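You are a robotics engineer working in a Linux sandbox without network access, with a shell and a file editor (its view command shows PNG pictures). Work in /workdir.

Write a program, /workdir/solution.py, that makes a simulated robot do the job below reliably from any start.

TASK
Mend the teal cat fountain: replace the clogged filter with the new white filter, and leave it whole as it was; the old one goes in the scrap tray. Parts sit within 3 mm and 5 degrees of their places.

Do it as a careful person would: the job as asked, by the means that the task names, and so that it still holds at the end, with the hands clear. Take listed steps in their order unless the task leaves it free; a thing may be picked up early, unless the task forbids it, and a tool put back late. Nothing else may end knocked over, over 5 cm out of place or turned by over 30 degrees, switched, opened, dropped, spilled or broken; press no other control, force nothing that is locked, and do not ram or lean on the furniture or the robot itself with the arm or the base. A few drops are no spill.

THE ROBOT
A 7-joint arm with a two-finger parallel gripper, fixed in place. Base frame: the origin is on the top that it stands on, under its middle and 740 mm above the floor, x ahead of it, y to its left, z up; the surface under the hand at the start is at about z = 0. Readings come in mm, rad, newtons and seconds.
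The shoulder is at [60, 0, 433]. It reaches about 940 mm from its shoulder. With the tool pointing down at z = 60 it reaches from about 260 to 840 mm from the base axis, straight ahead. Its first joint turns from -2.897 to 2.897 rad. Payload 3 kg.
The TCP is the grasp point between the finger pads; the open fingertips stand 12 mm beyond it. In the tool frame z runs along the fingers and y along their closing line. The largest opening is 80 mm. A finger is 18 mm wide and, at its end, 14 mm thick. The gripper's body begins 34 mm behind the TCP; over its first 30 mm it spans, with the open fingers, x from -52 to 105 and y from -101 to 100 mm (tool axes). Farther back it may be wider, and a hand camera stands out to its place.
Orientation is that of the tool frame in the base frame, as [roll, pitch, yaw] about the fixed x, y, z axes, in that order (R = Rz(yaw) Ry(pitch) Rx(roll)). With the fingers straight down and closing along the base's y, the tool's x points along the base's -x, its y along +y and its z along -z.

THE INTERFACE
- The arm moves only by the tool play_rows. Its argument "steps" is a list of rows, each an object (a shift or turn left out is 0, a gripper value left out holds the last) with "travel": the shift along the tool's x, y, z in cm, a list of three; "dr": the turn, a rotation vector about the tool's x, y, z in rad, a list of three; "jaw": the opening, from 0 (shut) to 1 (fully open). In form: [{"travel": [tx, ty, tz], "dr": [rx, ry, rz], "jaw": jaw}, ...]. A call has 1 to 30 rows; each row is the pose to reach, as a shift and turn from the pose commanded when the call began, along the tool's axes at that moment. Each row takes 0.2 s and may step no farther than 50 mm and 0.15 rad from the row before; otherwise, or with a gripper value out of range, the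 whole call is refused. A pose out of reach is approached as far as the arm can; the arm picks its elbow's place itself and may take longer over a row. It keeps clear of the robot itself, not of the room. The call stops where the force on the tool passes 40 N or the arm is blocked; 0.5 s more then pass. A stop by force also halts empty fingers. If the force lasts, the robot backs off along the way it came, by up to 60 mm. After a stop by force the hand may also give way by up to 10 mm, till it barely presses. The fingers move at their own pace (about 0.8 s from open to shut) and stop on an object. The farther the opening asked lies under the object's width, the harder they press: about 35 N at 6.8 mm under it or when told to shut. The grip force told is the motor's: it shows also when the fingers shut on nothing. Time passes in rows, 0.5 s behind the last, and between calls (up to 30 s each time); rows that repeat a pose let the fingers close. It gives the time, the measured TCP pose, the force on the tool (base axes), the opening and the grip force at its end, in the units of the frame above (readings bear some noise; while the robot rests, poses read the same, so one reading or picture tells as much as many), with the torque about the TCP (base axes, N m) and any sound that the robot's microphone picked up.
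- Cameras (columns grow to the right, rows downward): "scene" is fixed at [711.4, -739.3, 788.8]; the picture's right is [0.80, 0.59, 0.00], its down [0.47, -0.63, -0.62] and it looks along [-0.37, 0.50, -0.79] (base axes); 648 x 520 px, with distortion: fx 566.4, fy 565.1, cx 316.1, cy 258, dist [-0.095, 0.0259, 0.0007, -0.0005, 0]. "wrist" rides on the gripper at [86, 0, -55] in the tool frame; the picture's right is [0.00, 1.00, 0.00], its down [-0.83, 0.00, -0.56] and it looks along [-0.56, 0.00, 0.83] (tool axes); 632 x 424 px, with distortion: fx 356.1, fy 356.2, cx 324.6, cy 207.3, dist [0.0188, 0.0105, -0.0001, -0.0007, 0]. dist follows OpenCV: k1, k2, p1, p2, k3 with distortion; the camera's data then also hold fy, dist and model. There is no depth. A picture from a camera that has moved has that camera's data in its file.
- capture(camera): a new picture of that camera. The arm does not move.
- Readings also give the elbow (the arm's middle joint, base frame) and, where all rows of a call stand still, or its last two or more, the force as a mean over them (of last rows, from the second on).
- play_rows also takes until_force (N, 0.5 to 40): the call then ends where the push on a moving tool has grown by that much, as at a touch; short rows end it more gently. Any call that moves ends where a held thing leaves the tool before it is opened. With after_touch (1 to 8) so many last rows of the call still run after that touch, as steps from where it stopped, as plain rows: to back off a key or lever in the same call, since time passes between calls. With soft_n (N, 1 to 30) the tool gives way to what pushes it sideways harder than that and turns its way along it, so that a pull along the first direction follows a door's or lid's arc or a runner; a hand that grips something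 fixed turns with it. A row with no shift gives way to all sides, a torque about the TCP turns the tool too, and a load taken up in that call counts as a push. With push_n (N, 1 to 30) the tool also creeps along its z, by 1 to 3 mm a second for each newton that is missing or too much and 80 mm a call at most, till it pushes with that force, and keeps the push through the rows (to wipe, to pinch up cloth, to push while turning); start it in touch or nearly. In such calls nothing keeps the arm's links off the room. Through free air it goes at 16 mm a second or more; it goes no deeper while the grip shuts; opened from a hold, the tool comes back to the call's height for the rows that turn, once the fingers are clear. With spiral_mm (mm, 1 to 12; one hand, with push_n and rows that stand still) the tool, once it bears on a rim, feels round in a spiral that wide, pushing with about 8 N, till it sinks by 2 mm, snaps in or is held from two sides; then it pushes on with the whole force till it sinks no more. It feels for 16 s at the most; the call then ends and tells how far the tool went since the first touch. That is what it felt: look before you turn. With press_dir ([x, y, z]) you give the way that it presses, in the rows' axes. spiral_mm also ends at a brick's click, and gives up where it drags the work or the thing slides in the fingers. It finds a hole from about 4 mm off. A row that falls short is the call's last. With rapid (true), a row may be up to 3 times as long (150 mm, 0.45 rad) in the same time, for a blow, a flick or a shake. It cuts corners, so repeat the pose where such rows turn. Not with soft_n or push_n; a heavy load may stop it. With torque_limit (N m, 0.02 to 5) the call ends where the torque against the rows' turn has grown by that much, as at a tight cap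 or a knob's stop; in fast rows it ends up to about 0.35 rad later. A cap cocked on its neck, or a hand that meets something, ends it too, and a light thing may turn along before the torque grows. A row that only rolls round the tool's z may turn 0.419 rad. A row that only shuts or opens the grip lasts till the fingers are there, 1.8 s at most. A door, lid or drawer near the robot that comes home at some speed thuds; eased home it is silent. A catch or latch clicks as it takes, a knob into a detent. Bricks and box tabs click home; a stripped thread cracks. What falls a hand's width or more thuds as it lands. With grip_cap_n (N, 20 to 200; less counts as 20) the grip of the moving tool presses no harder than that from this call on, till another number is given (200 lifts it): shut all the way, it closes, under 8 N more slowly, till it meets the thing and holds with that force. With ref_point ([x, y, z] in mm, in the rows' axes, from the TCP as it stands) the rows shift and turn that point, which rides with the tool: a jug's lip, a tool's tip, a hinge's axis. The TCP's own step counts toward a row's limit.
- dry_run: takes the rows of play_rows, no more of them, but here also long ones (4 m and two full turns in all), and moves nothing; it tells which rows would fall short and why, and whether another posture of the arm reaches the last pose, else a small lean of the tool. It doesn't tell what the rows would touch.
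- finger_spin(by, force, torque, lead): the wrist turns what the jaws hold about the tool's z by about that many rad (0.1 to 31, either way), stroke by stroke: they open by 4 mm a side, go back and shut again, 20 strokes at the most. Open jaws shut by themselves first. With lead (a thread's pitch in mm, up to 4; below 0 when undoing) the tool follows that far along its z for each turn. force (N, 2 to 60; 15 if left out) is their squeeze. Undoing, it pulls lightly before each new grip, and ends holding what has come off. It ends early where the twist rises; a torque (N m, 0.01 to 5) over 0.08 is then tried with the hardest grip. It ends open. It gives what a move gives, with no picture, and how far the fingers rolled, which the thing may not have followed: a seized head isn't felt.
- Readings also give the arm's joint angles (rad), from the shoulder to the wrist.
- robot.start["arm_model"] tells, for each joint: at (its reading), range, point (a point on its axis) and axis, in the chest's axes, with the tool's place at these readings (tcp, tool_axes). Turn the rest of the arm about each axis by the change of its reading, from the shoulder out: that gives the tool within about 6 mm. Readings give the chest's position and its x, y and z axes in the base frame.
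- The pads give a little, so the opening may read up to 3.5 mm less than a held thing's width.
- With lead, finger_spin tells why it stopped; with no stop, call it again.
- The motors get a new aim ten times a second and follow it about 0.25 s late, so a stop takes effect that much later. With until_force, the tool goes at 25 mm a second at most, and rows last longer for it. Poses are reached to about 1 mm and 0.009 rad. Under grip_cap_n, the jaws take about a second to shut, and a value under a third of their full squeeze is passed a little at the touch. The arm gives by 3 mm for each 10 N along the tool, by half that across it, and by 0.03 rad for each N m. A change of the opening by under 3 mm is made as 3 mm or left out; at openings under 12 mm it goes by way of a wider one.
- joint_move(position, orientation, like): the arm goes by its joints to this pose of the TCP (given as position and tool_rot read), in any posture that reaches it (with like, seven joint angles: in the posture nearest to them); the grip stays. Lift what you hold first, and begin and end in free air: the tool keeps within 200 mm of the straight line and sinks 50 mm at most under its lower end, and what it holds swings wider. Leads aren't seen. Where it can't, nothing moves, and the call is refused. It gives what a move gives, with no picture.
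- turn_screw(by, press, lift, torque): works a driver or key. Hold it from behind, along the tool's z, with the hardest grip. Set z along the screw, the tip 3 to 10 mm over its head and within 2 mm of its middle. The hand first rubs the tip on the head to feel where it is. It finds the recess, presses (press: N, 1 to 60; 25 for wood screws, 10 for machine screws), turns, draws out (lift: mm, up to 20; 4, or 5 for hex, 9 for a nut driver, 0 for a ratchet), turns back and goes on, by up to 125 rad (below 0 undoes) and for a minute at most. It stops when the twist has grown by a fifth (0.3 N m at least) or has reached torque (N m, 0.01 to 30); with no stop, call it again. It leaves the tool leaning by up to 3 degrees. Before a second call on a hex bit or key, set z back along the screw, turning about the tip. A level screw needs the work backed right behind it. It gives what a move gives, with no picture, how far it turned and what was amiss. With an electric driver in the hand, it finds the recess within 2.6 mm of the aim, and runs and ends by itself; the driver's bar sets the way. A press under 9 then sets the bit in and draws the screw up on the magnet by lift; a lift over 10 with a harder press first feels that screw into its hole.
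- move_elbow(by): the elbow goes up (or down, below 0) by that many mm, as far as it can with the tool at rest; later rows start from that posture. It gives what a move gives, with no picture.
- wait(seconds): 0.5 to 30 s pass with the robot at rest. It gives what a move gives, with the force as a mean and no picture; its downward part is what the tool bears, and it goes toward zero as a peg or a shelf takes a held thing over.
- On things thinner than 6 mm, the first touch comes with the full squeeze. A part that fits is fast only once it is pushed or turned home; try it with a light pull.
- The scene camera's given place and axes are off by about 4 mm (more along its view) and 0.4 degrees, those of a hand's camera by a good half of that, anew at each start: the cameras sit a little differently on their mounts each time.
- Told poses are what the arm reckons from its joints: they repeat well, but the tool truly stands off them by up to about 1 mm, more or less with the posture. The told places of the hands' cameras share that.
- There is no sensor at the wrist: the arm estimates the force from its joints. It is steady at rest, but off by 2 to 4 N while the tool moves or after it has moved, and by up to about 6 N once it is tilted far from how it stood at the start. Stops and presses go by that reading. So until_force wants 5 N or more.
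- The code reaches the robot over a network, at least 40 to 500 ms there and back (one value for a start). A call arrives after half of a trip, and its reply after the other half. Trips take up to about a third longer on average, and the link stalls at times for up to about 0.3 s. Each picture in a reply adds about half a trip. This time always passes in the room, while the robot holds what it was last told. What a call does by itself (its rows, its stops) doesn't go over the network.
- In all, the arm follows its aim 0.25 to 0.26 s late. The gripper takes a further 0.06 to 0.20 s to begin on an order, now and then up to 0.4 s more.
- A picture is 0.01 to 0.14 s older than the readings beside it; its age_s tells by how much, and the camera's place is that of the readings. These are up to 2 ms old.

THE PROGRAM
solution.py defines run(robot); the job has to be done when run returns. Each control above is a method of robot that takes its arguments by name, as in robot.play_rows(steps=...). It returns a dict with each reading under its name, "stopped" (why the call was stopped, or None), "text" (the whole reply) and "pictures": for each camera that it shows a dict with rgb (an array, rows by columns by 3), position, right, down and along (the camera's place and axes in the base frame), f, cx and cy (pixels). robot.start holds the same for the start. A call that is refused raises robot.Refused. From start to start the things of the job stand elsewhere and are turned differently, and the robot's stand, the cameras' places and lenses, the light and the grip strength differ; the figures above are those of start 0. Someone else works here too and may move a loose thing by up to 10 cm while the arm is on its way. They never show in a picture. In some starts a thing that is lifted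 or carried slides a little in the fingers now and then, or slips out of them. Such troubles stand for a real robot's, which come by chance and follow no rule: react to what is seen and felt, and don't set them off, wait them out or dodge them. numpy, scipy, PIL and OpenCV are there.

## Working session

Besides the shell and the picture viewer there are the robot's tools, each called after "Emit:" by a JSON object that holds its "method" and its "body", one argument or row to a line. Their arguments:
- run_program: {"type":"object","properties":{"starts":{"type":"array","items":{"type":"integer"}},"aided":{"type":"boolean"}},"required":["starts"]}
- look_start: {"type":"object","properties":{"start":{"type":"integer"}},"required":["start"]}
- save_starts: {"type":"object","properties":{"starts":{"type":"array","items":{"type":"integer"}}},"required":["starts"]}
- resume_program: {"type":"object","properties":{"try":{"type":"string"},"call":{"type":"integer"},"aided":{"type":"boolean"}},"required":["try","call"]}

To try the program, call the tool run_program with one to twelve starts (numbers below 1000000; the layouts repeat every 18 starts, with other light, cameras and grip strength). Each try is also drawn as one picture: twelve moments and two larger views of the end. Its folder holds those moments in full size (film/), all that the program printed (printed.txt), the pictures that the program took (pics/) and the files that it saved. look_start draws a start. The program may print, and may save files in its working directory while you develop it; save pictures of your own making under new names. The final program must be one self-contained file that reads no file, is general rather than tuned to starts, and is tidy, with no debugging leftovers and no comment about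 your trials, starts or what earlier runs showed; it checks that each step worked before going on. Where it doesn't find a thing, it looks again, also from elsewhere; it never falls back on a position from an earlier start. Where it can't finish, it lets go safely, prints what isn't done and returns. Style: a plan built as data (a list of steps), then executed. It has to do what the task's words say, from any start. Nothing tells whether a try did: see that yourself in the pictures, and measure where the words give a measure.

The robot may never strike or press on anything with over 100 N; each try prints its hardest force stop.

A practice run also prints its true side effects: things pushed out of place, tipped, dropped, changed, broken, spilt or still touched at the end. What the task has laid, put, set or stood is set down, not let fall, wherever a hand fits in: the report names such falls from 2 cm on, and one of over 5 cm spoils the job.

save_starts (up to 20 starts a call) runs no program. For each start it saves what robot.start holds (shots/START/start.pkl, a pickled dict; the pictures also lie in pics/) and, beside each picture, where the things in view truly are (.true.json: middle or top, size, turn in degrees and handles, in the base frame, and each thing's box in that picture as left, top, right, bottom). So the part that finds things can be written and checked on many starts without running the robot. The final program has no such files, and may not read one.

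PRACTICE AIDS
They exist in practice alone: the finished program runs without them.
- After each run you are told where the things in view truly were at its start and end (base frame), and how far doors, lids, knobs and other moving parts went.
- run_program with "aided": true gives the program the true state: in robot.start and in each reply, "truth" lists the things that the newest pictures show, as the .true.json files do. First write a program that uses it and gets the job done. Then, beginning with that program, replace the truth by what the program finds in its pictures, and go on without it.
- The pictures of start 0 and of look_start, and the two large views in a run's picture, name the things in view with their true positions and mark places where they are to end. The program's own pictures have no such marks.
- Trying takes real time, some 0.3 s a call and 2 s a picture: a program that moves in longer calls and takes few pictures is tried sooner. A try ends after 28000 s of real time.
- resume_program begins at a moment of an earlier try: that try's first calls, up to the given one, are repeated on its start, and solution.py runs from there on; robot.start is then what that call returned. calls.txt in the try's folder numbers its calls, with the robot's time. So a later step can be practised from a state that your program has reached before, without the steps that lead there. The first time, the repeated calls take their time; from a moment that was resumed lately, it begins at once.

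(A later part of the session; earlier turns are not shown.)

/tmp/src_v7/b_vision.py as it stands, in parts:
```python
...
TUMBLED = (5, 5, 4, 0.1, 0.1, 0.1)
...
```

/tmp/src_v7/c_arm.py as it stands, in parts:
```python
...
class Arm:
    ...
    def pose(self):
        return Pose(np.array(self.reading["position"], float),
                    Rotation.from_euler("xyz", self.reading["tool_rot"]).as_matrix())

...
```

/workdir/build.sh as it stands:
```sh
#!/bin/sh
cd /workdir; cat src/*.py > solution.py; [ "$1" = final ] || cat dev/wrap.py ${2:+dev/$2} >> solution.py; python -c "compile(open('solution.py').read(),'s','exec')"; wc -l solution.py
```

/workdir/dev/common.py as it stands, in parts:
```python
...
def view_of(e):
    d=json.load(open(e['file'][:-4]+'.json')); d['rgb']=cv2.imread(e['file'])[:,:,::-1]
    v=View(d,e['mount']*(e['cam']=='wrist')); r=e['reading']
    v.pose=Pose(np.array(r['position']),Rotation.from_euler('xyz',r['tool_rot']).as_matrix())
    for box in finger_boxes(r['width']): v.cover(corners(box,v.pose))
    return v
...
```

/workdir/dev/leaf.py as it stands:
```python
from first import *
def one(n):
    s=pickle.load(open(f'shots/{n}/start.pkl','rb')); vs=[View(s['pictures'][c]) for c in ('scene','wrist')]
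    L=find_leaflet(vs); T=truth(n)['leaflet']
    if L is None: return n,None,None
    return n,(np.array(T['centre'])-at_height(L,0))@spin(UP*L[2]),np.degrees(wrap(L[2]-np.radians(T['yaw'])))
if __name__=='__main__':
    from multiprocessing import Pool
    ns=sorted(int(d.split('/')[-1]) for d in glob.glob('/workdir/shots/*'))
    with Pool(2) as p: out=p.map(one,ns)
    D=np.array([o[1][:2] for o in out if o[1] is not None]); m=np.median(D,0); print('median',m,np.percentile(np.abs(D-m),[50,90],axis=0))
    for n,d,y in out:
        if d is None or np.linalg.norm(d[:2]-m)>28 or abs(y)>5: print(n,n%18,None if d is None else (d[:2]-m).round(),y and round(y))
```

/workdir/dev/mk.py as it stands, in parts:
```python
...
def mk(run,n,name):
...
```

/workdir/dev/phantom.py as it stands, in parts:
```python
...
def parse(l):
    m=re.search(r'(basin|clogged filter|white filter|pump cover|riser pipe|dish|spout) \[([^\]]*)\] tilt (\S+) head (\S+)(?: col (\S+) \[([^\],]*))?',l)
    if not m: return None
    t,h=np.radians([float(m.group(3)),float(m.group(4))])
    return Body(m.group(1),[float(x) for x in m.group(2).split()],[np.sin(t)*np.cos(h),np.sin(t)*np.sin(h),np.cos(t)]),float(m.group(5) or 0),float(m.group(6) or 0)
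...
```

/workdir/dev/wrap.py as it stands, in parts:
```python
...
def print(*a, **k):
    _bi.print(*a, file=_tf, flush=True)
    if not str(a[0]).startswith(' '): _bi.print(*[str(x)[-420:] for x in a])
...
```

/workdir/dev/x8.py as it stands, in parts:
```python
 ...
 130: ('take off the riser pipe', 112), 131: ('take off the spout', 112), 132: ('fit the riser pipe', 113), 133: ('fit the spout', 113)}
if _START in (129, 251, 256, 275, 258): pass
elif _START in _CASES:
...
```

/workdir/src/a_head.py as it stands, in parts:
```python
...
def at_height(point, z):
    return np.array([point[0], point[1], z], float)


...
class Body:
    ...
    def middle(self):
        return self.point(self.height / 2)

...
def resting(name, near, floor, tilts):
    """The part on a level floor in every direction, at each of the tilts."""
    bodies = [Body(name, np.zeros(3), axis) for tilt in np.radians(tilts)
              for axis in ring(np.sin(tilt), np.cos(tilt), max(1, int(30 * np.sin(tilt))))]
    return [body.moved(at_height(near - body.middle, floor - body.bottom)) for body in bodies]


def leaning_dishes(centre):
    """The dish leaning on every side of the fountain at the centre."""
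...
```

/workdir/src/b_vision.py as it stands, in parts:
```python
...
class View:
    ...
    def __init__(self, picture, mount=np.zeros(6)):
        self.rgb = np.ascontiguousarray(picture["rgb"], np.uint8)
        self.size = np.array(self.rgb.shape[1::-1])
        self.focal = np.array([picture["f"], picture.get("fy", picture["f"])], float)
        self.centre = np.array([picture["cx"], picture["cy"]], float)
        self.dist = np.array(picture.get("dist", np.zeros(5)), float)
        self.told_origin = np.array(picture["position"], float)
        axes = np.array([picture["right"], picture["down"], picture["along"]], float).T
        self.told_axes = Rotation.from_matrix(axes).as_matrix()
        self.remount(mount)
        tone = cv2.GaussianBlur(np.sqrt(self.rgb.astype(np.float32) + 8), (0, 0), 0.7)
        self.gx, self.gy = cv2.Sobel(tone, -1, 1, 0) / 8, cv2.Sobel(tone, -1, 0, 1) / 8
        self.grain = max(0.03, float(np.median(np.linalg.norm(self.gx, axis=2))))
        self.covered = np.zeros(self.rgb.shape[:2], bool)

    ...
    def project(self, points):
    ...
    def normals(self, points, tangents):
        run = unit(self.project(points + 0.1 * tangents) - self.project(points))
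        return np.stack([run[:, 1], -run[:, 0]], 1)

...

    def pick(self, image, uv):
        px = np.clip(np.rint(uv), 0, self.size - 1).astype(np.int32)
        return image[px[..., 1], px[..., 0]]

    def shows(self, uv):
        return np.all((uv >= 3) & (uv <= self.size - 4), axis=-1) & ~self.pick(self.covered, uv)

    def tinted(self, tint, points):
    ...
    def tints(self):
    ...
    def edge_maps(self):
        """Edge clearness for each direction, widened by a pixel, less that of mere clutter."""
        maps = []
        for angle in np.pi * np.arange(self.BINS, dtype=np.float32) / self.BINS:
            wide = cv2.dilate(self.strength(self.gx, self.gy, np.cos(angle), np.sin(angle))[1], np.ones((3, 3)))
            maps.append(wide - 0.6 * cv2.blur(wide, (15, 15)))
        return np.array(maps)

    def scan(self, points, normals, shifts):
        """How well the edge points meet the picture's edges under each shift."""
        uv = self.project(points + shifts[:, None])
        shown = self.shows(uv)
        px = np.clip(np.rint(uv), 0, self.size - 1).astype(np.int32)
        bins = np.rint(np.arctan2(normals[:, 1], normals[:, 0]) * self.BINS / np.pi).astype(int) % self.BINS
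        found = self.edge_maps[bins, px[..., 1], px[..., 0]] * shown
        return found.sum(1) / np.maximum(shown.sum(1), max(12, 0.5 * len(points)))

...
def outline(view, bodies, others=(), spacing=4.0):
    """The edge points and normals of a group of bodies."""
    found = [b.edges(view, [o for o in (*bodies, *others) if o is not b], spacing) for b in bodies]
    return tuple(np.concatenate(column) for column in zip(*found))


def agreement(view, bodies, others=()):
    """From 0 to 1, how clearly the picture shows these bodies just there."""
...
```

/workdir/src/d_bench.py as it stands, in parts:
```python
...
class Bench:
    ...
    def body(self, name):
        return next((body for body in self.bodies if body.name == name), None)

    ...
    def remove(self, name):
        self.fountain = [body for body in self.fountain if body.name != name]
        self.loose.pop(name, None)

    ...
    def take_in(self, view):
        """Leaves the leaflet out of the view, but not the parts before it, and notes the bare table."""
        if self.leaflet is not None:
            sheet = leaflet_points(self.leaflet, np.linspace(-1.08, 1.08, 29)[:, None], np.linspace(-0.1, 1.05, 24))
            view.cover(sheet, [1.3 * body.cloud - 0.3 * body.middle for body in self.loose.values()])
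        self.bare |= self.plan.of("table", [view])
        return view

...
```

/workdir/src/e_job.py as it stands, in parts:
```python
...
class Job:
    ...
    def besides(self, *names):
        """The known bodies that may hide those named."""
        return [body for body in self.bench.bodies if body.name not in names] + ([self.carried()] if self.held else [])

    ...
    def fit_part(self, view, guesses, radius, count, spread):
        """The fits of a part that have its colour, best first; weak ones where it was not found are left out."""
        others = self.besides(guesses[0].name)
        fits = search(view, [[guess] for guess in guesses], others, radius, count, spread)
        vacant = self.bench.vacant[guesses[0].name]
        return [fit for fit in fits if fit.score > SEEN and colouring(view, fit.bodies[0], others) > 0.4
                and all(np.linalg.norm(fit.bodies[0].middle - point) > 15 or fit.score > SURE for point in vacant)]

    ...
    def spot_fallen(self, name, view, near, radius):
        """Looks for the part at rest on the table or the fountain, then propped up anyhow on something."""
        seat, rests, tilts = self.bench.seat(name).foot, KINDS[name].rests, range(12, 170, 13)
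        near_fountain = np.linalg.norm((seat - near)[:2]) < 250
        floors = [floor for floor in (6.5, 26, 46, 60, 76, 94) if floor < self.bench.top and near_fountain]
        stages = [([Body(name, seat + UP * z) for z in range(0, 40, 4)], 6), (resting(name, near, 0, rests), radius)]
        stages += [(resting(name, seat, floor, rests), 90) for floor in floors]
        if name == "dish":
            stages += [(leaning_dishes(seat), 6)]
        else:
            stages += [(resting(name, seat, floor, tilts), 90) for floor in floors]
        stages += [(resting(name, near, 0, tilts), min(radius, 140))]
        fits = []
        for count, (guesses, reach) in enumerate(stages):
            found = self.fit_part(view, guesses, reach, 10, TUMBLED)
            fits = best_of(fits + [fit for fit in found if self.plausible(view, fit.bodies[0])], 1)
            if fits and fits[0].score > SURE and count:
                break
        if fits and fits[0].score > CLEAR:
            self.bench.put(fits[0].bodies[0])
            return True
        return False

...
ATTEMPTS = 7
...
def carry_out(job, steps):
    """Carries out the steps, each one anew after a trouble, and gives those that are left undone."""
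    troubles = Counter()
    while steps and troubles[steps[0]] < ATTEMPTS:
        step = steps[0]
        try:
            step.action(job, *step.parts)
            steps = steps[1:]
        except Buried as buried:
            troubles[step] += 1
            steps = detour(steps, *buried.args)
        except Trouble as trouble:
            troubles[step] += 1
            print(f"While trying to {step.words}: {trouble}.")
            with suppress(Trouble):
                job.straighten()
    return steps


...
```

View /workdir/pics/a.png

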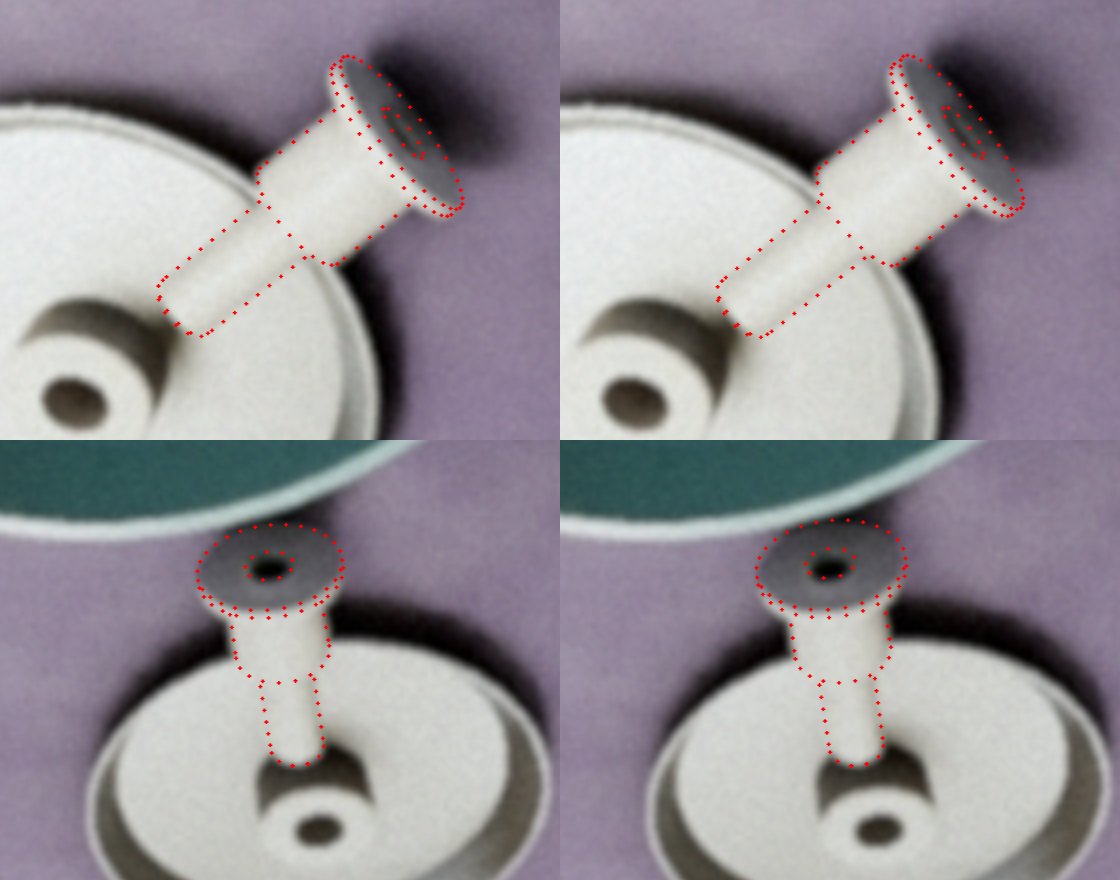

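```bash
cd /workdir; python - <<'E'
def sub(f,a,b):
    s=open(f).read(); assert s.count(a)==1,(f,a,s.count(a)); open(f,'w').write(s.replace(a,b))
sub('src/b_vision.py','''    def scan(self, points, normals, shifts):''','''    def bins(self, normals):
        return np.rint(np.arctan2(normals[:, 1], normals[:, 0]) * self.BINS / np.pi).astype(int) % self.BINS

    def discount(self, points, normals):
        """Takes the edges of known things out of the rough search for an unknown one."""
        uv = self.project(points)
        shown = self.shows(uv)
        (columns, rows), bins = np.rint(uv[shown]).astype(int).T, self.bins(normals[shown])
        for turn, down, right in product((-1, 0, 1), range(-3, 4), range(-3, 4)):
            self.edge_maps[(bins + turn) % self.BINS, rows + down, columns + right] = 0

    def scan(self, points, normals, shifts):''')
sub('src/b_vision.py','''        bins = np.rint(np.arctan2(normals[:, 1], normals[:, 0]) * self.BINS / np.pi).astype(int) % self.BINS
        found = self.edge_maps[bins, px[..., 1], px[..., 0]] * shown
''','''        found = self.edge_maps[self.bins(normals), px[..., 1], px[..., 0]] * shown
''')
sub('src/e_job.py','''        if name == "dish":
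            stages += [(leaning_dishes(seat), 6)]
        else:
            stages += [(resting(name, seat, floor, tilts), 90) for floor in floors]
        stages += [(resting(name, near, 0, tilts), min(radius, 140))]
        fits = []
''','''        if name == "dish":
            stages += [(leaning_dishes(seat), 6)]
        if radius < 300:
            stages += [(resting(name, near, 0, tilts), 130)]
            stages += [(resting(name, seat, floor, tilts), 90) for floor in floors if name != "dish"]
        view.discount(*outline(view, self.besides(name)))
        fits = []
''')
E
export PYTHONPATH=$PYTHONPATH:dev OMP_NUM_THREADS=1; cat > dev/refind.py <<'E'
from mk import *
import sys
def case(run,n,name,near=None):
    job,e=mk(run,n,name); job.bench.remove(name)
    v=job.bench.take_in(view_of(e)); t=time.time()
    tr=[x for x in e['truth'] if name.split()[0] in x['name']]
    near=at_height(v.pose.position,0)
    ok=job.spot_fallen(name,v,near,276); b=job.bench.body(name)
    print(run,n,name,ok,b and (b.middle.round(1).tolist(),round(np.degrees(b.tilt)),round(agreement(v,[b],job.besides(name)),2)),'truth',[(x['centre'],x.get('tilt')) for x in tr],'%.0fs'%(time.time()-t),flush=True)
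C=[('070_start130',47,'riser pipe'),('070_start131',85,'pump cover'),('070_start121',72,'pump cover'),('056_start108',102,'white filter'),('056_start117',106,'white filter'),('056_start111',151,'dish'),
('057_start128',72,'clogged filter'),('056_start113',45,'riser pipe'),('056_start102',47,'riser pipe'),('056_start101',31,'dish'),('057_start121',53,'riser pipe'),('056_start107',65,'riser pipe'),('070_start258',57,'pump cover')]
for c in C[int(sys.argv[1])::2]: case(*c)
E
python dev/refind.py 0 & python dev/refind.py 1; wait
```

```text
070_start131 85 pump cover True ([420.0, 133.7, 45.8], 1, 0.61) truth [([422.0, 131.0, 44.0], 12)] 22s
070_start130 47 riser pipe True ([409.8, 368.3, 24.0], 86, 0.47) truth [([412.0, 369.0, 20.0], 87)] 222s
070_start121 72 pump cover True ([292.6, 362.9, 27.5], 0, 0.71) truth [([293.0, 363.0, 28.0], 0)] 23s
056_start117 106 white filter True ([381.7, 20.6, 35.7], 50, 0.62) truth [([383.0, 20.0, 35.0], 130)] 134s
056_start108 102 white filter True ([347.3, -208.9, 32.7], 90, 0.46) truth [([346.0, -209.0, 31.0], 90)] 362s
057_start128 72 clogged filter True ([273.7, 326.7, 25.8], 1, 0.71) truth [([274.0, 327.0, 23.0], 0)] 6s
056_start102 47 riser pipe True ([469.9, 67.4, 77.3], 0, 0.59) truth [([469.0, 67.0, 77.0], 0)] 43s
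056_start111 151 dish True ([147.8, 548.3, 75.3], 68, 0.51) truth [([141.0, 554.0, 66.0], 68)] 106s
Still running in the background as job /tmp/bash_jobs.1000/8d1cad8d3078 (pid 14584).
```

```bash
cat /tmp/bash_jobs.1000/8d1cad8d3078/stdout | tail -6; top -bn1 | head -12
```

```text
056_start102 47 riser pipe True ([469.9, 67.4, 77.3], 0, 0.59) truth [([469.0, 67.0, 77.0], 0)] 43s
056_start111 151 dish True ([147.8, 548.3, 75.3], 68, 0.51) truth [([141.0, 554.0, 66.0], 68)] 106s
056_start113 45 riser pipe True ([468.2, -96.6, 16.2], 100, 0.55) truth [([471.0, -97.0, 13.0], 101)] 114s
056_start101 31 dish True ([295.7, 449.8, 84.7], 0, 0.78) truth [([295.0, 450.0, 85.0], 0)] 2s
056_start107 65 riser pipe True ([456.7, 273.0, 14.6], 99, 0.53) truth [([456.0, 274.0, 12.0], 101)] 223s
057_start121 53 riser pipe True ([288.0, 164.2, 30.8], 0, 0.41) truth [([288.0, 164.0, 31.0], 0)] 559s
top - 09:44:36 up 18:35,  0 users,  load average: 1.09, 1.42, 1.42
Tasks: 84 total, 2 running, 82 sleep, 0 d-sleep, 0 stopped, 0 zombie
%Cpu(s): 50.0 us,  2.4 sy,  0.0 ni, 45.2 id,  0.0 wa,  0.0 hi,  0.0 si,  2.4 st 
MiB Mem :   3984.7 total,   3459.8 free,    449.8 used,    314.9 buff/cache     
MiB Swap:      0.0 total,      0.0 free,      0.0 used.   3534.9 avail Mem 

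  PID USER      PR  NI    VIRT    RES    SHR S  %CPU  %MEM     TIME+ COMMAND
14588 agent     20   0  448912 149408  50792 R  98.7   3.7  18:14.69 python3.13
    1 root      10 -10   67316  14360   9928 S   0.0   0.4   3:18.94 process_a+
    2 root      20   0       0      0      0 S   0.0   0.0   0:00.01 kthreadd
    3 root      20   0       0      0      0 S   0.0   0.0   0:00.00 pool_work+
    4 root       0 -20       0      0      0 I   0.0   0.0   0:00.00 kworker/R+
```

```bash
cd /workdir; pkill -f refind.py; export PYTHONPATH=$PYTHONPATH:dev OMP_NUM_THREADS=1; cat > /tmp/p.py <<'E'
from mk import *
import cProfile,pstats
job,e=mk('057_start121',53,'riser pipe'); job.bench.remove('riser pipe')
v=job.bench.take_in(view_of(e)); near=at_height(v.pose.position,0); o=job.besides('riser pipe')
v.discount(*outline(v,o))
G=resting('riser pipe',job.bench.fountain[0].foot,26,range(12,170,13))[::6]
pr=cProfile.Profile(); pr.enable()
F=job.fit_part(v,G,90,10,TUMBLED)
pr.disable(); pstats.Stats(pr).sort_stats('cumtime').print_stats(18)
E
python /tmp/p.py | cut -c1-150 | tail -28
```

```text
         2445366 function calls (2445323 primitive calls) in 14.119 seconds

   Ordered by: cumulative time
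   List reduced from 163 to 18 due to restriction <18>

   ncalls  tottime  percall  cumtime  percall filename:lineno(function)
        1    0.000    0.000   14.119   14.119 sol:1124(fit_part)
        1    0.001    0.001   14.119   14.119 sol:468(search)
       43    0.279    0.006   13.893    0.323 sol:443(sweep)
     1012    1.765    0.002    8.289    0.008 sol:347(scan)
     4231    0.617    0.000    3.730    0.001 sol:296(shows)
     6665    2.907    0.000    3.706    0.001 sol:263(project)
     1062    0.032    0.000    3.176    0.003 sol:379(outline)
     1062    0.449    0.000    3.134    0.003 sol:181(edges)
    33557    1.979    0.000    1.979    0.000 {method 'reduce' of 'numpy.ufunc' objects}
     3119    0.015    0.000    1.720    0.001 sol:299(tinted)
     7350    0.854    0.000    1.698    0.000 sol:292(pick)
    21692    0.014    0.000    1.379    0.000 {method 'clip' of 'numpy.ndarray' objects}
     7434    0.964    0.000    1.123    0.000 sol:161(hides)
```

```bash
cd /workdir; python - <<'E'
def sub(f,a,b):
    s=open(f).read(); assert s.count(a)==1,(f,a,s.count(a)); open(f,'w').write(s.replace(a,b))
f='src/b_vision.py'
sub(f,'self.covered = np.zeros(self.rgb.shape[:2], bool)','self.covered = np.pad(np.zeros(self.size[::-1] - 6, bool), 3, constant_values=True)')
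sub(f,'''    def pick(self, image, uv):
        px = np.clip(np.rint(uv), 0, self.size - 1).astype(np.int32)
        return image[px[..., 1], px[..., 0]]

    def shows(self, uv):
        return np.all((uv >= 3) & (uv <= self.size - 4), axis=-1) & ~self.pick(self.covered, uv)
''','''    def pixels(self, uv):
        """The rows and columns nearest to these places; those beyond the picture fall on its covered rim."""
        return tuple(np.clip((uv[..., i] + 0.5).astype(np.intp), 0, self.size[i] - 1) for i in (1, 0))

    def shows(self, uv):
        return ~self.covered[self.pixels(uv)]
''')
sub(f,'''        uv = self.project(points)
        return self.shows(uv) & self.pick(self.tints[tint], uv)
''','''        pixels = self.pixels(self.project(points))
        return self.tints[tint][pixels] & ~self.covered[pixels]
''')
sub(f,'''        (columns, rows), bins = np.rint(uv[shown]).astype(int).T, self.bins(normals[shown])
''','''        (rows, columns), bins = self.pixels(uv[shown]), self.bins(normals[shown])
''')
sub(f,'''        uv = self.project(points + shifts[:, None])
        shown = self.shows(uv)
        px = np.clip(np.rint(uv), 0, self.size - 1).astype(np.int32)
        found = self.edge_maps[self.bins(normals), px[..., 1], px[..., 0]] * shown
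''','''        rows, columns = self.pixels(self.project(points + shifts[:, None]))
        shown = ~self.covered[rows, columns]
        found = self.edge_maps[self.bins(normals), rows, columns] * shown
''')
E
grep -n "\.pick(" src/*.py dev/first.py dev/leaf.py; export PYTHONPATH=$PYTHONPATH:dev OMP_NUM_THREADS=1; python /tmp/p.py | cut -c1-150 | sed -n 1,18p; cat dev/first.py
```

```text
src/e_job.py:405:                self.pick(name)
         2452300 function calls (2452257 primitive calls) in 10.041 seconds

   Ordered by: cumulative time
   List reduced from 163 to 18 due to restriction <18>

   ncalls  tottime  percall  cumtime  percall filename:lineno(function)
        1    0.000    0.000   10.041   10.041 sol:1123(fit_part)
        1    0.001    0.001   10.041   10.041 sol:467(search)
       43    0.266    0.006    9.785    0.228 sol:442(sweep)
     1014    1.982    0.002    5.213    0.005 sol:347(scan)
     6673    2.904    0.000    3.634    0.001 sol:263(project)
     1064    0.027    0.000    2.951    0.003 sol:378(outline)
     1064    0.395    0.000    2.915    0.003 sol:181(edges)
     7448    0.924    0.000    1.067    0.000 sol:161(hides)
     3121    0.188    0.000    1.006    0.000 sol:299(tinted)
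    20019    0.478    0.000    0.593    0.000 sol:265(<genexpr>)
from common import *
class R:
    Refused=Exception
def truth(n):
    o={}
    for k in range(n%18,360,18):
        for c in ('scene','wrist'):
            f=f'/workdir/shots/{k}/pics/000_{c}.true.json'
            if os.path.exists(f):
                for t in json.load(open(f))['things']: o.setdefault(t['name'],t)
    return o
def one(n):
    r=R(); r.start=pickle.load(open(f'/workdir/shots/{n}/start.pkl','rb')); T=truth(n); job=Job(r); b=job.bench
    mid=lambda k: np.array(next(v for kk,v in T[k].items() if kk.startswith(('middle','top','cent','pos'))))[:2]
    b.leaflet=find_leaflet(job.first_views)
    for v in job.first_views: b.take_in(v)
    m=at_height(job.arm.aim.position,0)
    b.fountain=[Body(k,m+UP*KINDS[k].seat) for k in WHOLE]
    out={}
    if b.leaflet is None: out['leaf']=None
    else: out['leaf']=np.linalg.norm(leaflet_points(b.leaflet,0.0,0.5)[0,:2]-mid('leaflet'))
    ok=any(job.spot_fountain(v,m,750) for v in job.first_views)
    out['fount']=np.linalg.norm(b.fountain[0].foot[:2]-mid('cat fountain basin')) if ok else None
    near=at_height(mid('cat fountain basin'),0); b.fountain=[Body(k,near+UP*KINDS[k].seat) for k in WHOLE]
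    out['wall']=np.linalg.norm(b.off_wall(near)-near)
    ok=any(job.spot_tray(v,near,750) for v in job.first_views)
    out['tray']=np.linalg.norm(b.tray[:2]-mid('scrap')) if ok else None
    ok=any(job.spot_standing('white filter',v,near,750) for v in job.first_views)
    out['white']=np.linalg.norm(b.body('white filter').foot[:2]-mid('white filter')) if ok else None
    out['hook']=30*job.arm.hooked
    return n,out
if __name__=='__main__':
    from multiprocessing import Pool
    ns=sorted(int(d.split('/')[-1]) for d in glob.glob('/workdir/shots/*')); ns=[n for n in ns if n>=int(sys.argv[1])]
    with Pool(2) as p:
        for n,o in p.imap(one,ns):
            bad={k:v if v is None else round(float(v)) for k,v in o.items() if v is None or v>(40 if k=='leaf' else 20)}
            if bad: print(n,n%18,bad,flush=True)
    print('done',len(ns))
```

```bash
cd /workdir; python - <<'E'
def sub(f,a,b):
    s=open(f).read(); assert s.count(a)==1,(f,a,s.count(a)); open(f,'w').write(s.replace(a,b))
f='src/e_job.py'
sub(f,'''            troubles[step] += 1
            print(''','''            troubles[step] += ATTEMPTS / 2 if isinstance(trouble, Missing) else 1
            print(''')
s=open('dev/x8.py').read().replace('if _START in (129, 251, 256, 275, 258): pass','if _START in (129, 251, 256, 275, 258) or 400 <= _START < 700: pass')
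open('dev/x8.py','w').write(s)
E
export PYTHONPATH=$PYTHONPATH:dev OMP_NUM_THREADS=1; ./build.sh dev x8.py; timeout 400 python dev/first.py 330
```

```text
1763 solution.py
done 30
```

Emit:
{"method": "run_program", "body": {
  "starts": [129,130,400,401,402,403,404,405,406,407,408,409],
  "aided": true
}}

```text
start 129: the program ran to its end; ended at 413 s after 165 calls; force stops 0; side effects: none; picture: runs/071_start129/film.png
truly, at the start (base frame, mm): cat fountain basin middle [143.0, 520.0, 32.0], turned -81.0 degrees; white filter middle [163.0, 297.0, 16.0], turned 177.0 degrees; drinking dish middle [143.0, 520.0, 85.0], turned -81.0 degrees; pump cover middle [143.0, 520.0, 27.0], turned -81.0 degrees; fountain spout middle [143.0, 520.0, 109.0], turned -81.0 degrees; scrap top [361.0, 256.0, 4.0], turned -60.0 degrees
truly, at the end (base frame, mm): cat fountain basin middle [143.0, 520.0, 32.0], turned -81.0 degrees; drinking dish middle [142.0, 520.0, 85.0], turned -81.0 degrees; pump cover middle [143.0, 520.0, 27.0], turned -81.0 degrees; fountain spout middle [143.0, 520.0, 109.0], turned -81.0 degrees; clogged filter middle [360.0, 255.0, 20.0], turned -96.0 degrees; scrap top [361.0, 256.0, 4.0], turned -60.0 degrees; leaflet middle [490.0, 572.0, 133.0], turned -101.0 degrees; scrap tray middle [361.0, 256.0, 11.0], turned -60.0 degrees
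The fountain is whole with the white filter in it; the clogged one is in the scrap tray.

start 130: the program ran to its end; ended at 539 s after 199 calls; force stops 0; side effects: none; picture: runs/071_start130/film.png
truly, at the start (base frame, mm): cat fountain basin middle [237.0, 351.0, 32.0], turned 45.0 degrees; white filter middle [355.0, 477.0, 16.0], turned 14.0 degrees; drinking dish middle [237.0, 351.0, 85.0], turned 45.0 degrees; pump cover middle [237.0, 351.0, 27.0], turned 45.0 degrees; fountain spout middle [237.0, 351.0, 109.0], turned 45.0 degrees; scrap top [483.0, 594.0, 4.0], turned 26.0 degrees; leaflet middle [61.0, 505.0, 133.0], turned 48.0 degrees
truly, at the end (base frame, mm): cat fountain basin middle [237.0, 351.0, 32.0], turned 45.0 degrees; drinking dish middle [236.0, 351.0, 85.0], turned 45.0 degrees; pump cover middle [237.0, 351.0, 27.0], turned 35.0 degrees; fountain spout middle [237.0, 351.0, 109.0], turned 44.0 degrees; clogged filter middle [483.0, 592.0, 20.0], turned 60.0 degrees; scrap top [483.0, 594.0, 4.0], turned 26.0 degrees; leaflet middle [61.0, 505.0, 133.0], turned 48.0 degrees; scrap tray middle [483.0, 594.0, 11.0], turned 26.0 degrees
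DROP ['take off the riser pipe', 112] [347.  369.4  95.8] fountain [235.9 351.4   0. ]
While trying to take off the riser pipe: the riser pipe slipped out of the fingers.
While trying to take off the pump cover: the pump cover slipped out of the fingers.
The fountain is whole with the white filter in it; the clogged one is in the scrap tray.

start 400: the program ran to its end; ended at 370 s after 149 calls; force stops 0; side effects: none; picture: runs/071_start400/film.png
truly, at the start (base frame, mm): cat fountain basin middle [237.0, 351.0, 32.0], turned 45.0 degrees; white filter middle [355.0, 477.0, 16.0], turned 14.0 degrees; drinking dish middle [237.0, 351.0, 85.0], turned 45.0 degrees; pump cover middle [237.0, 351.0, 27.0], turned 45.0 degrees; fountain spout middle [237.0, 351.0, 109.0], turned 45.0 degrees; scrap top [483.0, 594.0, 4.0], turned 26.0 degrees; leaflet middle [61.0, 505.0, 133.0], turned 48.0 degrees; scrap tray middle [483.0, 594.0, 11.0], turned 26.0 degrees
truly, at the end (base frame, mm): cat fountain basin middle [237.0, 351.0, 32.0], turned 45.0 degrees; drinking dish middle [237.0, 350.0, 85.0], turned 42.0 degrees; pump cover middle [237.0, 351.0, 27.0], turned 44.0 degrees; fountain spout middle [237.0, 351.0, 109.0], turned 42.0 degrees; clogged filter middle [484.0, 593.0, 20.0], turned 60.0 degrees; scrap top [483.0, 594.0, 4.0], turned 26.0 degrees; leaflet middle [61.0, 505.0, 133.0], turned 48.0 degrees; scrap tray middle [483.0, 594.0, 11.0], turned 26.0 degrees
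The fountain is whole with the white filter in it; the clogged one is in the scrap tray.

start 401: the program ran to its end; ended at 312 s after 150 calls; force stops 0; side effects: none; picture: runs/071_start401/film.png
truly, at the start (base frame, mm): cat fountain basin middle [423.0, 129.0, 32.0], turned -3.0 degrees; white filter middle [631.0, 78.0, 16.0], turned -102.0 degrees; drinking dish middle [423.0, 129.0, 85.0], turned -3.0 degrees; pump cover middle [423.0, 129.0, 27.0], turned -3.0 degrees; fountain spout middle [423.0, 129.0, 109.0], turned -3.0 degrees; scrap top [776.0, 119.0, 4.0], turned 26.0 degrees; leaflet middle [426.0, 373.0, 133.0], turned 2.0 degrees
truly, at the end (base frame, mm): cat fountain basin middle [422.0, 129.0, 32.0], turned -3.0 degrees; drinking dish middle [422.0, 129.0, 85.0], turned -4.0 degrees; pump cover middle [422.0, 129.0, 27.0], turned -3.0 degrees; fountain spout middle [422.0, 129.0, 109.0], turned -4.0 degrees; clogged filter middle [777.0, 121.0, 20.0], turned -49.0 degrees; scrap top [776.0, 119.0, 4.0], turned 26.0 degrees; leaflet middle [426.0, 373.0, 133.0], turned 2.0 degrees; scrap tray middle [776.0, 119.0, 11.0], turned 26.0 degrees
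The fountain is whole with the white filter in it; the clogged one is in the scrap tray.

start 402: the program ran to its end; ended at 350 s after 164 calls; force stops 0; side effects: none; picture: runs/071_start402/film.png
truly, at the start (base frame, mm): cat fountain basin middle [285.0, 325.0, 32.0], turned 42.0 degrees; white filter middle [545.0, 631.0, 16.0], turned -123.0 degrees; drinking dish middle [285.0, 325.0, 85.0], turned 42.0 degrees; pump cover middle [285.0, 325.0, 27.0], turned 42.0 degrees; fountain spout middle [285.0, 325.0, 109.0], turned 42.0 degrees; scrap top [408.0, 720.0, 4.0], turned 62.0 degrees; leaflet middle [80.0, 559.0, 133.0], turned 29.0 degrees
truly, at the end (base frame, mm): cat fountain basin middle [285.0, 324.0, 32.0], turned 42.0 degrees; drinking dish middle [285.0, 324.0, 85.0], turned 42.0 degrees; pump cover middle [285.0, 324.0, 27.0], turned 42.0 degrees; fountain spout middle [285.0, 324.0, 109.0], turned 42.0 degrees; clogged filter middle [405.0, 702.0, 20.0], turned 116.0 degrees; scrap top [408.0, 720.0, 4.0], turned 62.0 degrees; leaflet middle [80.0, 559.0, 133.0], turned 29.0 degrees
The fountain is whole with the white filter in it; the clogged one is in the scrap tray.

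start 403: the program ran to its end; ended at 390 s after 165 calls; force stops 0; side effects: none; picture: runs/071_start403/film.png
truly, at the start (base frame, mm): cat fountain basin middle [204.0, 650.0, 32.0], turned -132.0 degrees; white filter middle [258.0, 168.0, 16.0], turned -96.0 degrees; drinking dish middle [204.0, 650.0, 85.0], turned -132.0 degrees; pump cover middle [204.0, 650.0, 27.0], turned -132.0 degrees; fountain spout middle [204.0, 650.0, 109.0], turned -132.0 degrees; scrap top [234.0, 422.0, 4.0], turned -162.0 degrees; scrap tray middle [234.0, 422.0, 11.0], turned -162.0 degrees
truly, at the end (base frame, mm): cat fountain basin middle [204.0, 650.0, 32.0], turned -132.0 degrees; drinking dish middle [204.0, 649.0, 85.0], turned -134.0 degrees; pump cover middle [204.0, 650.0, 27.0], turned -132.0 degrees; fountain spout middle [204.0, 650.0, 109.0], turned -134.0 degrees; clogged filter middle [235.0, 420.0, 20.0], turned -135.0 degrees; scrap top [234.0, 422.0, 4.0], turned -162.0 degrees; leaflet middle [481.0, 567.0, 133.0], turned -92.0 degrees; scrap tray middle [234.0, 422.0, 11.0], turned -162.0 degrees
The fountain is whole with the white filter in it; the clogged one is in the scrap tray.

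start 404: the program ran to its end; ended at 309 s after 149 calls; force stops 0; side effects: none; picture: runs/071_start404/film.png
truly, at the start (base frame, mm): cat fountain basin middle [435.0, 39.0, 32.0], turned 36.0 degrees; white filter middle [747.0, 24.0, 16.0], turned 153.0 degrees; drinking dish middle [435.0, 39.0, 85.0], turned 36.0 degrees; pump cover middle [435.0, 39.0, 27.0], turned 36.0 degrees; fountain spout middle [435.0, 39.0, 109.0], turned 36.0 degrees; scrap top [861.0, 110.0, 4.0], turned -4.0 degrees
truly, at the end (base frame, mm): cat fountain basin middle [435.0, 39.0, 32.0], turned 36.0 degrees; drinking dish middle [435.0, 38.0, 85.0], turned 34.0 degrees; pump cover middle [435.0, 39.0, 27.0], turned 36.0 degrees; fountain spout middle [435.0, 39.0, 109.0], turned 37.0 degrees; clogged filter middle [844.0, 109.0, 20.0], turned 6.0 degrees; scrap top [861.0, 110.0, 4.0], turned -4.0 degrees; leaflet middle [510.0, 307.0, 133.0], turned -3.0 degrees
The fountain is whole with the white filter in it; the clogged one is in the scrap tray.

start 405: the program ran to its end; ended at 352 s after 149 calls; force stops 0; side effects: none; picture: runs/071_start405/film.png
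truly, at the start (base frame, mm): cat fountain basin middle [352.0, -1.0, 32.0], turned 31.0 degrees; white filter middle [558.0, 174.0, 16.0], turned 23.0 degrees; drinking dish middle [352.0, -1.0, 85.0], turned 31.0 degrees; pump cover middle [352.0, -1.0, 27.0], turned 31.0 degrees; fountain spout middle [352.0, -1.0, 109.0], turned 31.0 degrees; scrap top [575.0, 25.0, 4.0], turned 120.0 degrees; scrap tray middle [575.0, 25.0, 11.0], turned 120.0 degrees
truly, at the end (base frame, mm): cat fountain basin middle [351.0, -1.0, 32.0], turned 31.0 degrees; drinking dish middle [351.0, -2.0, 85.0], turned 31.0 degrees; pump cover middle [351.0, -1.0, 27.0], turned 31.0 degrees; riser pipe middle [351.0, -1.0, 78.0], turned 31.0 degrees; fountain spout middle [351.0, -1.0, 109.0], turned 31.0 degrees; clogged filter middle [575.0, 24.0, 20.0], turned 31.0 degrees; scrap top [575.0, 25.0, 4.0], turned 120.0 degrees; scrap tray middle [575.0, 25.0, 11.0], turned 120.0 degrees; leaflet middle [509.0, 336.0, 133.0], turned 1.0 degrees
The fountain is whole with the white filter in it; the clogged one is in the scrap tray.

start 406: the program ran to its end; ended at 340 s after 152 calls; force stops 0; side effects: none; picture: runs/071_start406/film.png
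truly, at the start (base frame, mm): cat fountain basin middle [266.0, 347.0, 32.0], turned -4.0 degrees; white filter middle [355.0, 635.0, 16.0], turned -43.0 degrees; drinking dish middle [266.0, 347.0, 85.0], turned -4.0 degrees; pump cover middle [266.0, 347.0, 27.0], turned -4.0 degrees; fountain spout middle [266.0, 347.0, 109.0], turned -4.0 degrees; scrap top [197.0, 765.0, 4.0], turned 26.0 degrees
truly, at the end (base frame, mm): cat fountain basin middle [265.0, 347.0, 32.0], turned -4.0 degrees; drinking dish middle [266.0, 347.0, 85.0], turned -2.0 degrees; pump cover middle [265.0, 347.0, 27.0], turned -4.0 degrees; fountain spout middle [265.0, 347.0, 109.0], turned -2.0 degrees; clogged filter middle [198.0, 750.0, 20.0], turned 86.0 degrees; scrap top [197.0, 765.0, 4.0], turned 26.0 degrees; leaflet middle [-72.0, 536.0, 133.0], turned 42.0 degrees
The fountain is whole with the white filter in it; the clogged one is in the scrap tray.

start 407: the program ran to its end; ended at 365 s after 151 calls; force stops 0; side effects: none; picture: runs/071_start407/film.png
truly, at the start (base frame, mm): cat fountain basin middle [296.0, 450.0, 32.0], turned 75.0 degrees; white filter middle [444.0, 622.0, 16.0], turned -108.0 degrees; drinking dish middle [296.0, 450.0, 85.0], turned 75.0 degrees; pump cover middle [296.0, 450.0, 27.0], turned 75.0 degrees; fountain spout middle [296.0, 450.0, 109.0], turned 75.0 degrees; scrap top [265.0, 788.0, 4.0], turned 69.0 degrees
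truly, at the end (base frame, mm): cat fountain basin middle [295.0, 449.0, 32.0], turned 75.0 degrees; drinking dish middle [296.0, 449.0, 85.0], turned 77.0 degrees; pump cover middle [295.0, 449.0, 27.0], turned 75.0 degrees; fountain spout middle [295.0, 449.0, 109.0], turned 75.0 degrees; clogged filter middle [264.0, 767.0, 20.0], turned 135.0 degrees; scrap top [265.0, 788.0, 4.0], turned 69.0 degrees; leaflet middle [-6.0, 596.0, 133.0], turned 49.0 degrees; scrap tray middle [265.0, 788.0, 11.0], turned 69.0 degrees
The fountain is whole with the white filter in it; the clogged one is in the scrap tray.

start 408: the program ran to its end; ended at 338 s after 152 calls; force stops 0; side effects: none; picture: runs/071_start408/film.png
truly, at the start (base frame, mm): cat fountain basin middle [453.0, 86.0, 32.0], turned -36.0 degrees; white filter middle [492.0, 301.0, 16.0], turned -92.0 degrees; drinking dish middle [453.0, 86.0, 85.0], turned -36.0 degrees; pump cover middle [453.0, 86.0, 27.0], turned -36.0 degrees; fountain spout middle [453.0, 86.0, 109.0], turned -36.0 degrees; scrap top [727.0, 230.0, 4.0], turned 52.0 degrees
truly, at the end (base frame, mm): cat fountain basin middle [452.0, 85.0, 32.0], turned -36.0 degrees; drinking dish middle [453.0, 86.0, 85.0], turned -36.0 degrees; pump cover middle [452.0, 85.0, 27.0], turned -35.0 degrees; fountain spout middle [452.0, 85.0, 109.0], turned -36.0 degrees; clogged filter middle [725.0, 230.0, 20.0], turned -51.0 degrees; scrap top [727.0, 230.0, 4.0], turned 52.0 degrees; scrap tray middle [727.0, 230.0, 11.0], turned 52.0 degrees; leaflet middle [451.0, 476.0, 133.0], turned 1.0 degrees
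The fountain is whole with the white filter in it; the clogged one is in the scrap tray.

start 409: the program ran to its end; ended at 335 s after 152 calls; force stops 0; side effects: none; picture: runs/071_start409/film.png
truly, at the start (base frame, mm): cat fountain basin middle [293.0, 363.0, 32.0], turned 18.0 degrees; white filter middle [487.0, 453.0, 16.0], turned -154.0 degrees; drinking dish middle [293.0, 363.0, 85.0], turned 18.0 degrees; pump cover middle [293.0, 363.0, 27.0], turned 18.0 degrees; fountain spout middle [293.0, 363.0, 109.0], turned 18.0 degrees; scrap top [393.0, 659.0, 4.0], turned 69.0 degrees; leaflet middle [49.0, 531.0, 133.0], turned 31.0 degrees; scrap tray middle [393.0, 659.0, 11.0], turned 69.0 degrees
truly, at the end (base frame, mm): cat fountain basin middle [293.0, 363.0, 32.0], turned 18.0 degrees; drinking dish middle [293.0, 362.0, 85.0], turned 18.0 degrees; pump cover middle [293.0, 363.0, 27.0], turned 18.0 degrees; fountain spout middle [293.0, 363.0, 109.0], turned 18.0 degrees; clogged filter middle [391.0, 662.0, 20.0], turned -27.0 degrees; scrap top [393.0, 659.0, 4.0], turned 69.0 degrees; leaflet middle [49.0, 531.0, 133.0], turned 31.0 degrees; scrap tray middle [393.0, 659.0, 11.0], turned 69.0 degrees
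The fountain is whole with the white filter in it; the clogged one is in the scrap tray.
```

```bash
cd /workdir; cp -r src /tmp/src_v8; export PYTHONPATH=$PYTHONPATH:dev; python dev/sumr.py 071 | cut -c1-330; ./build.sh final; awk 'length>120' solution.py; python - <<'E'
import ast,re,collections
s=open('/workdir/solution.py').read()
t=ast.parse(s)
names=set()
for n in ast.walk(t):
    if isinstance(n,(ast.FunctionDef,ast.ClassDef)): names.add(n.name)
    if isinstance(n,ast.Name) and isinstance(n.ctx,ast.Store): names.add(n.id)
    if isinstance(n,ast.alias): names.add(n.asname or n.name)
    if isinstance(n,ast.Attribute) and isinstance(n.ctx,ast.Store): names.add(n.attr)
print([n for n in names if len(re.findall(r'\b'+n+r'\b',s))<2])
E
```

```text
start129 q1.5 |fi |sp |di |pi |co |scr |fi |co snap |pi snap |di |sp s9 SP17(-0.2,-0.2,-0.8) snap |cl
start130 q1.0 |fi |sp |di |pi !!69.4  95.8] fountain [235.9 351.4   0. ] !!e riser pipe slipped out of the fingers. H[-17.2, -0.0, 9.3]/-63.7/0.66 |co !!e pump cover slipped out of the fingers. |scr |fi |co snap |pi snap |di |sp snap |cl
start400 q0.5 |fi |sp |di |pi |co |scr |fi |co snap |pi snap |di |sp snap |cl
start401 q0.4 |fi |sp |di |pi |co |scr |fi |co snap |pi snap |di |sp snap |cl
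start402 q0.6 |fi |sp |di |pi |co |scr |fi H[5.1, 0.2, 26.8]/11.1/0.67 |co snap |pi snap |di |sp snap |cl
start403 q0.4 |fi |sp |di |pi |co |scr |fi H[-2.8, -0.2, 27.5]/-6.1/0.58 |co snap |pi snap |di H[-0.2, 0.1, 22.8]/-0.1/0.80 |sp snap |cl
start404 q0.3 |fi |sp |di H[0.4, 0.5, 22.0]/0.0/0.77 |pi |co |scr |fi |co snap |pi snap |di |sp snap |cl
start405 q0.7 |fi |sp pop@n2 |di |pi |co |scr |fi |co snap |pi snap |di |sp snap |cl
start406 q0.6 |fi |sp |di |pi |co |scr |fi |co snap |pi snap |di |sp snap |cl
start407 q1.0 |fi |sp |di |pi H[0.9, -0.0, 44.6]/0.3/0.53 |co |scr |fi |co snap |pi snap |di |sp snap |cl
start408 q1.1 |fi |sp |di |pi |co |scr |fi |co snap |pi snap |di |sp snap |cl
start409 q0.3 |fi |sp |di |pi |co |scr |fi |co snap |pi snap |di |sp snap |cl
1638 solution.py
[]
```

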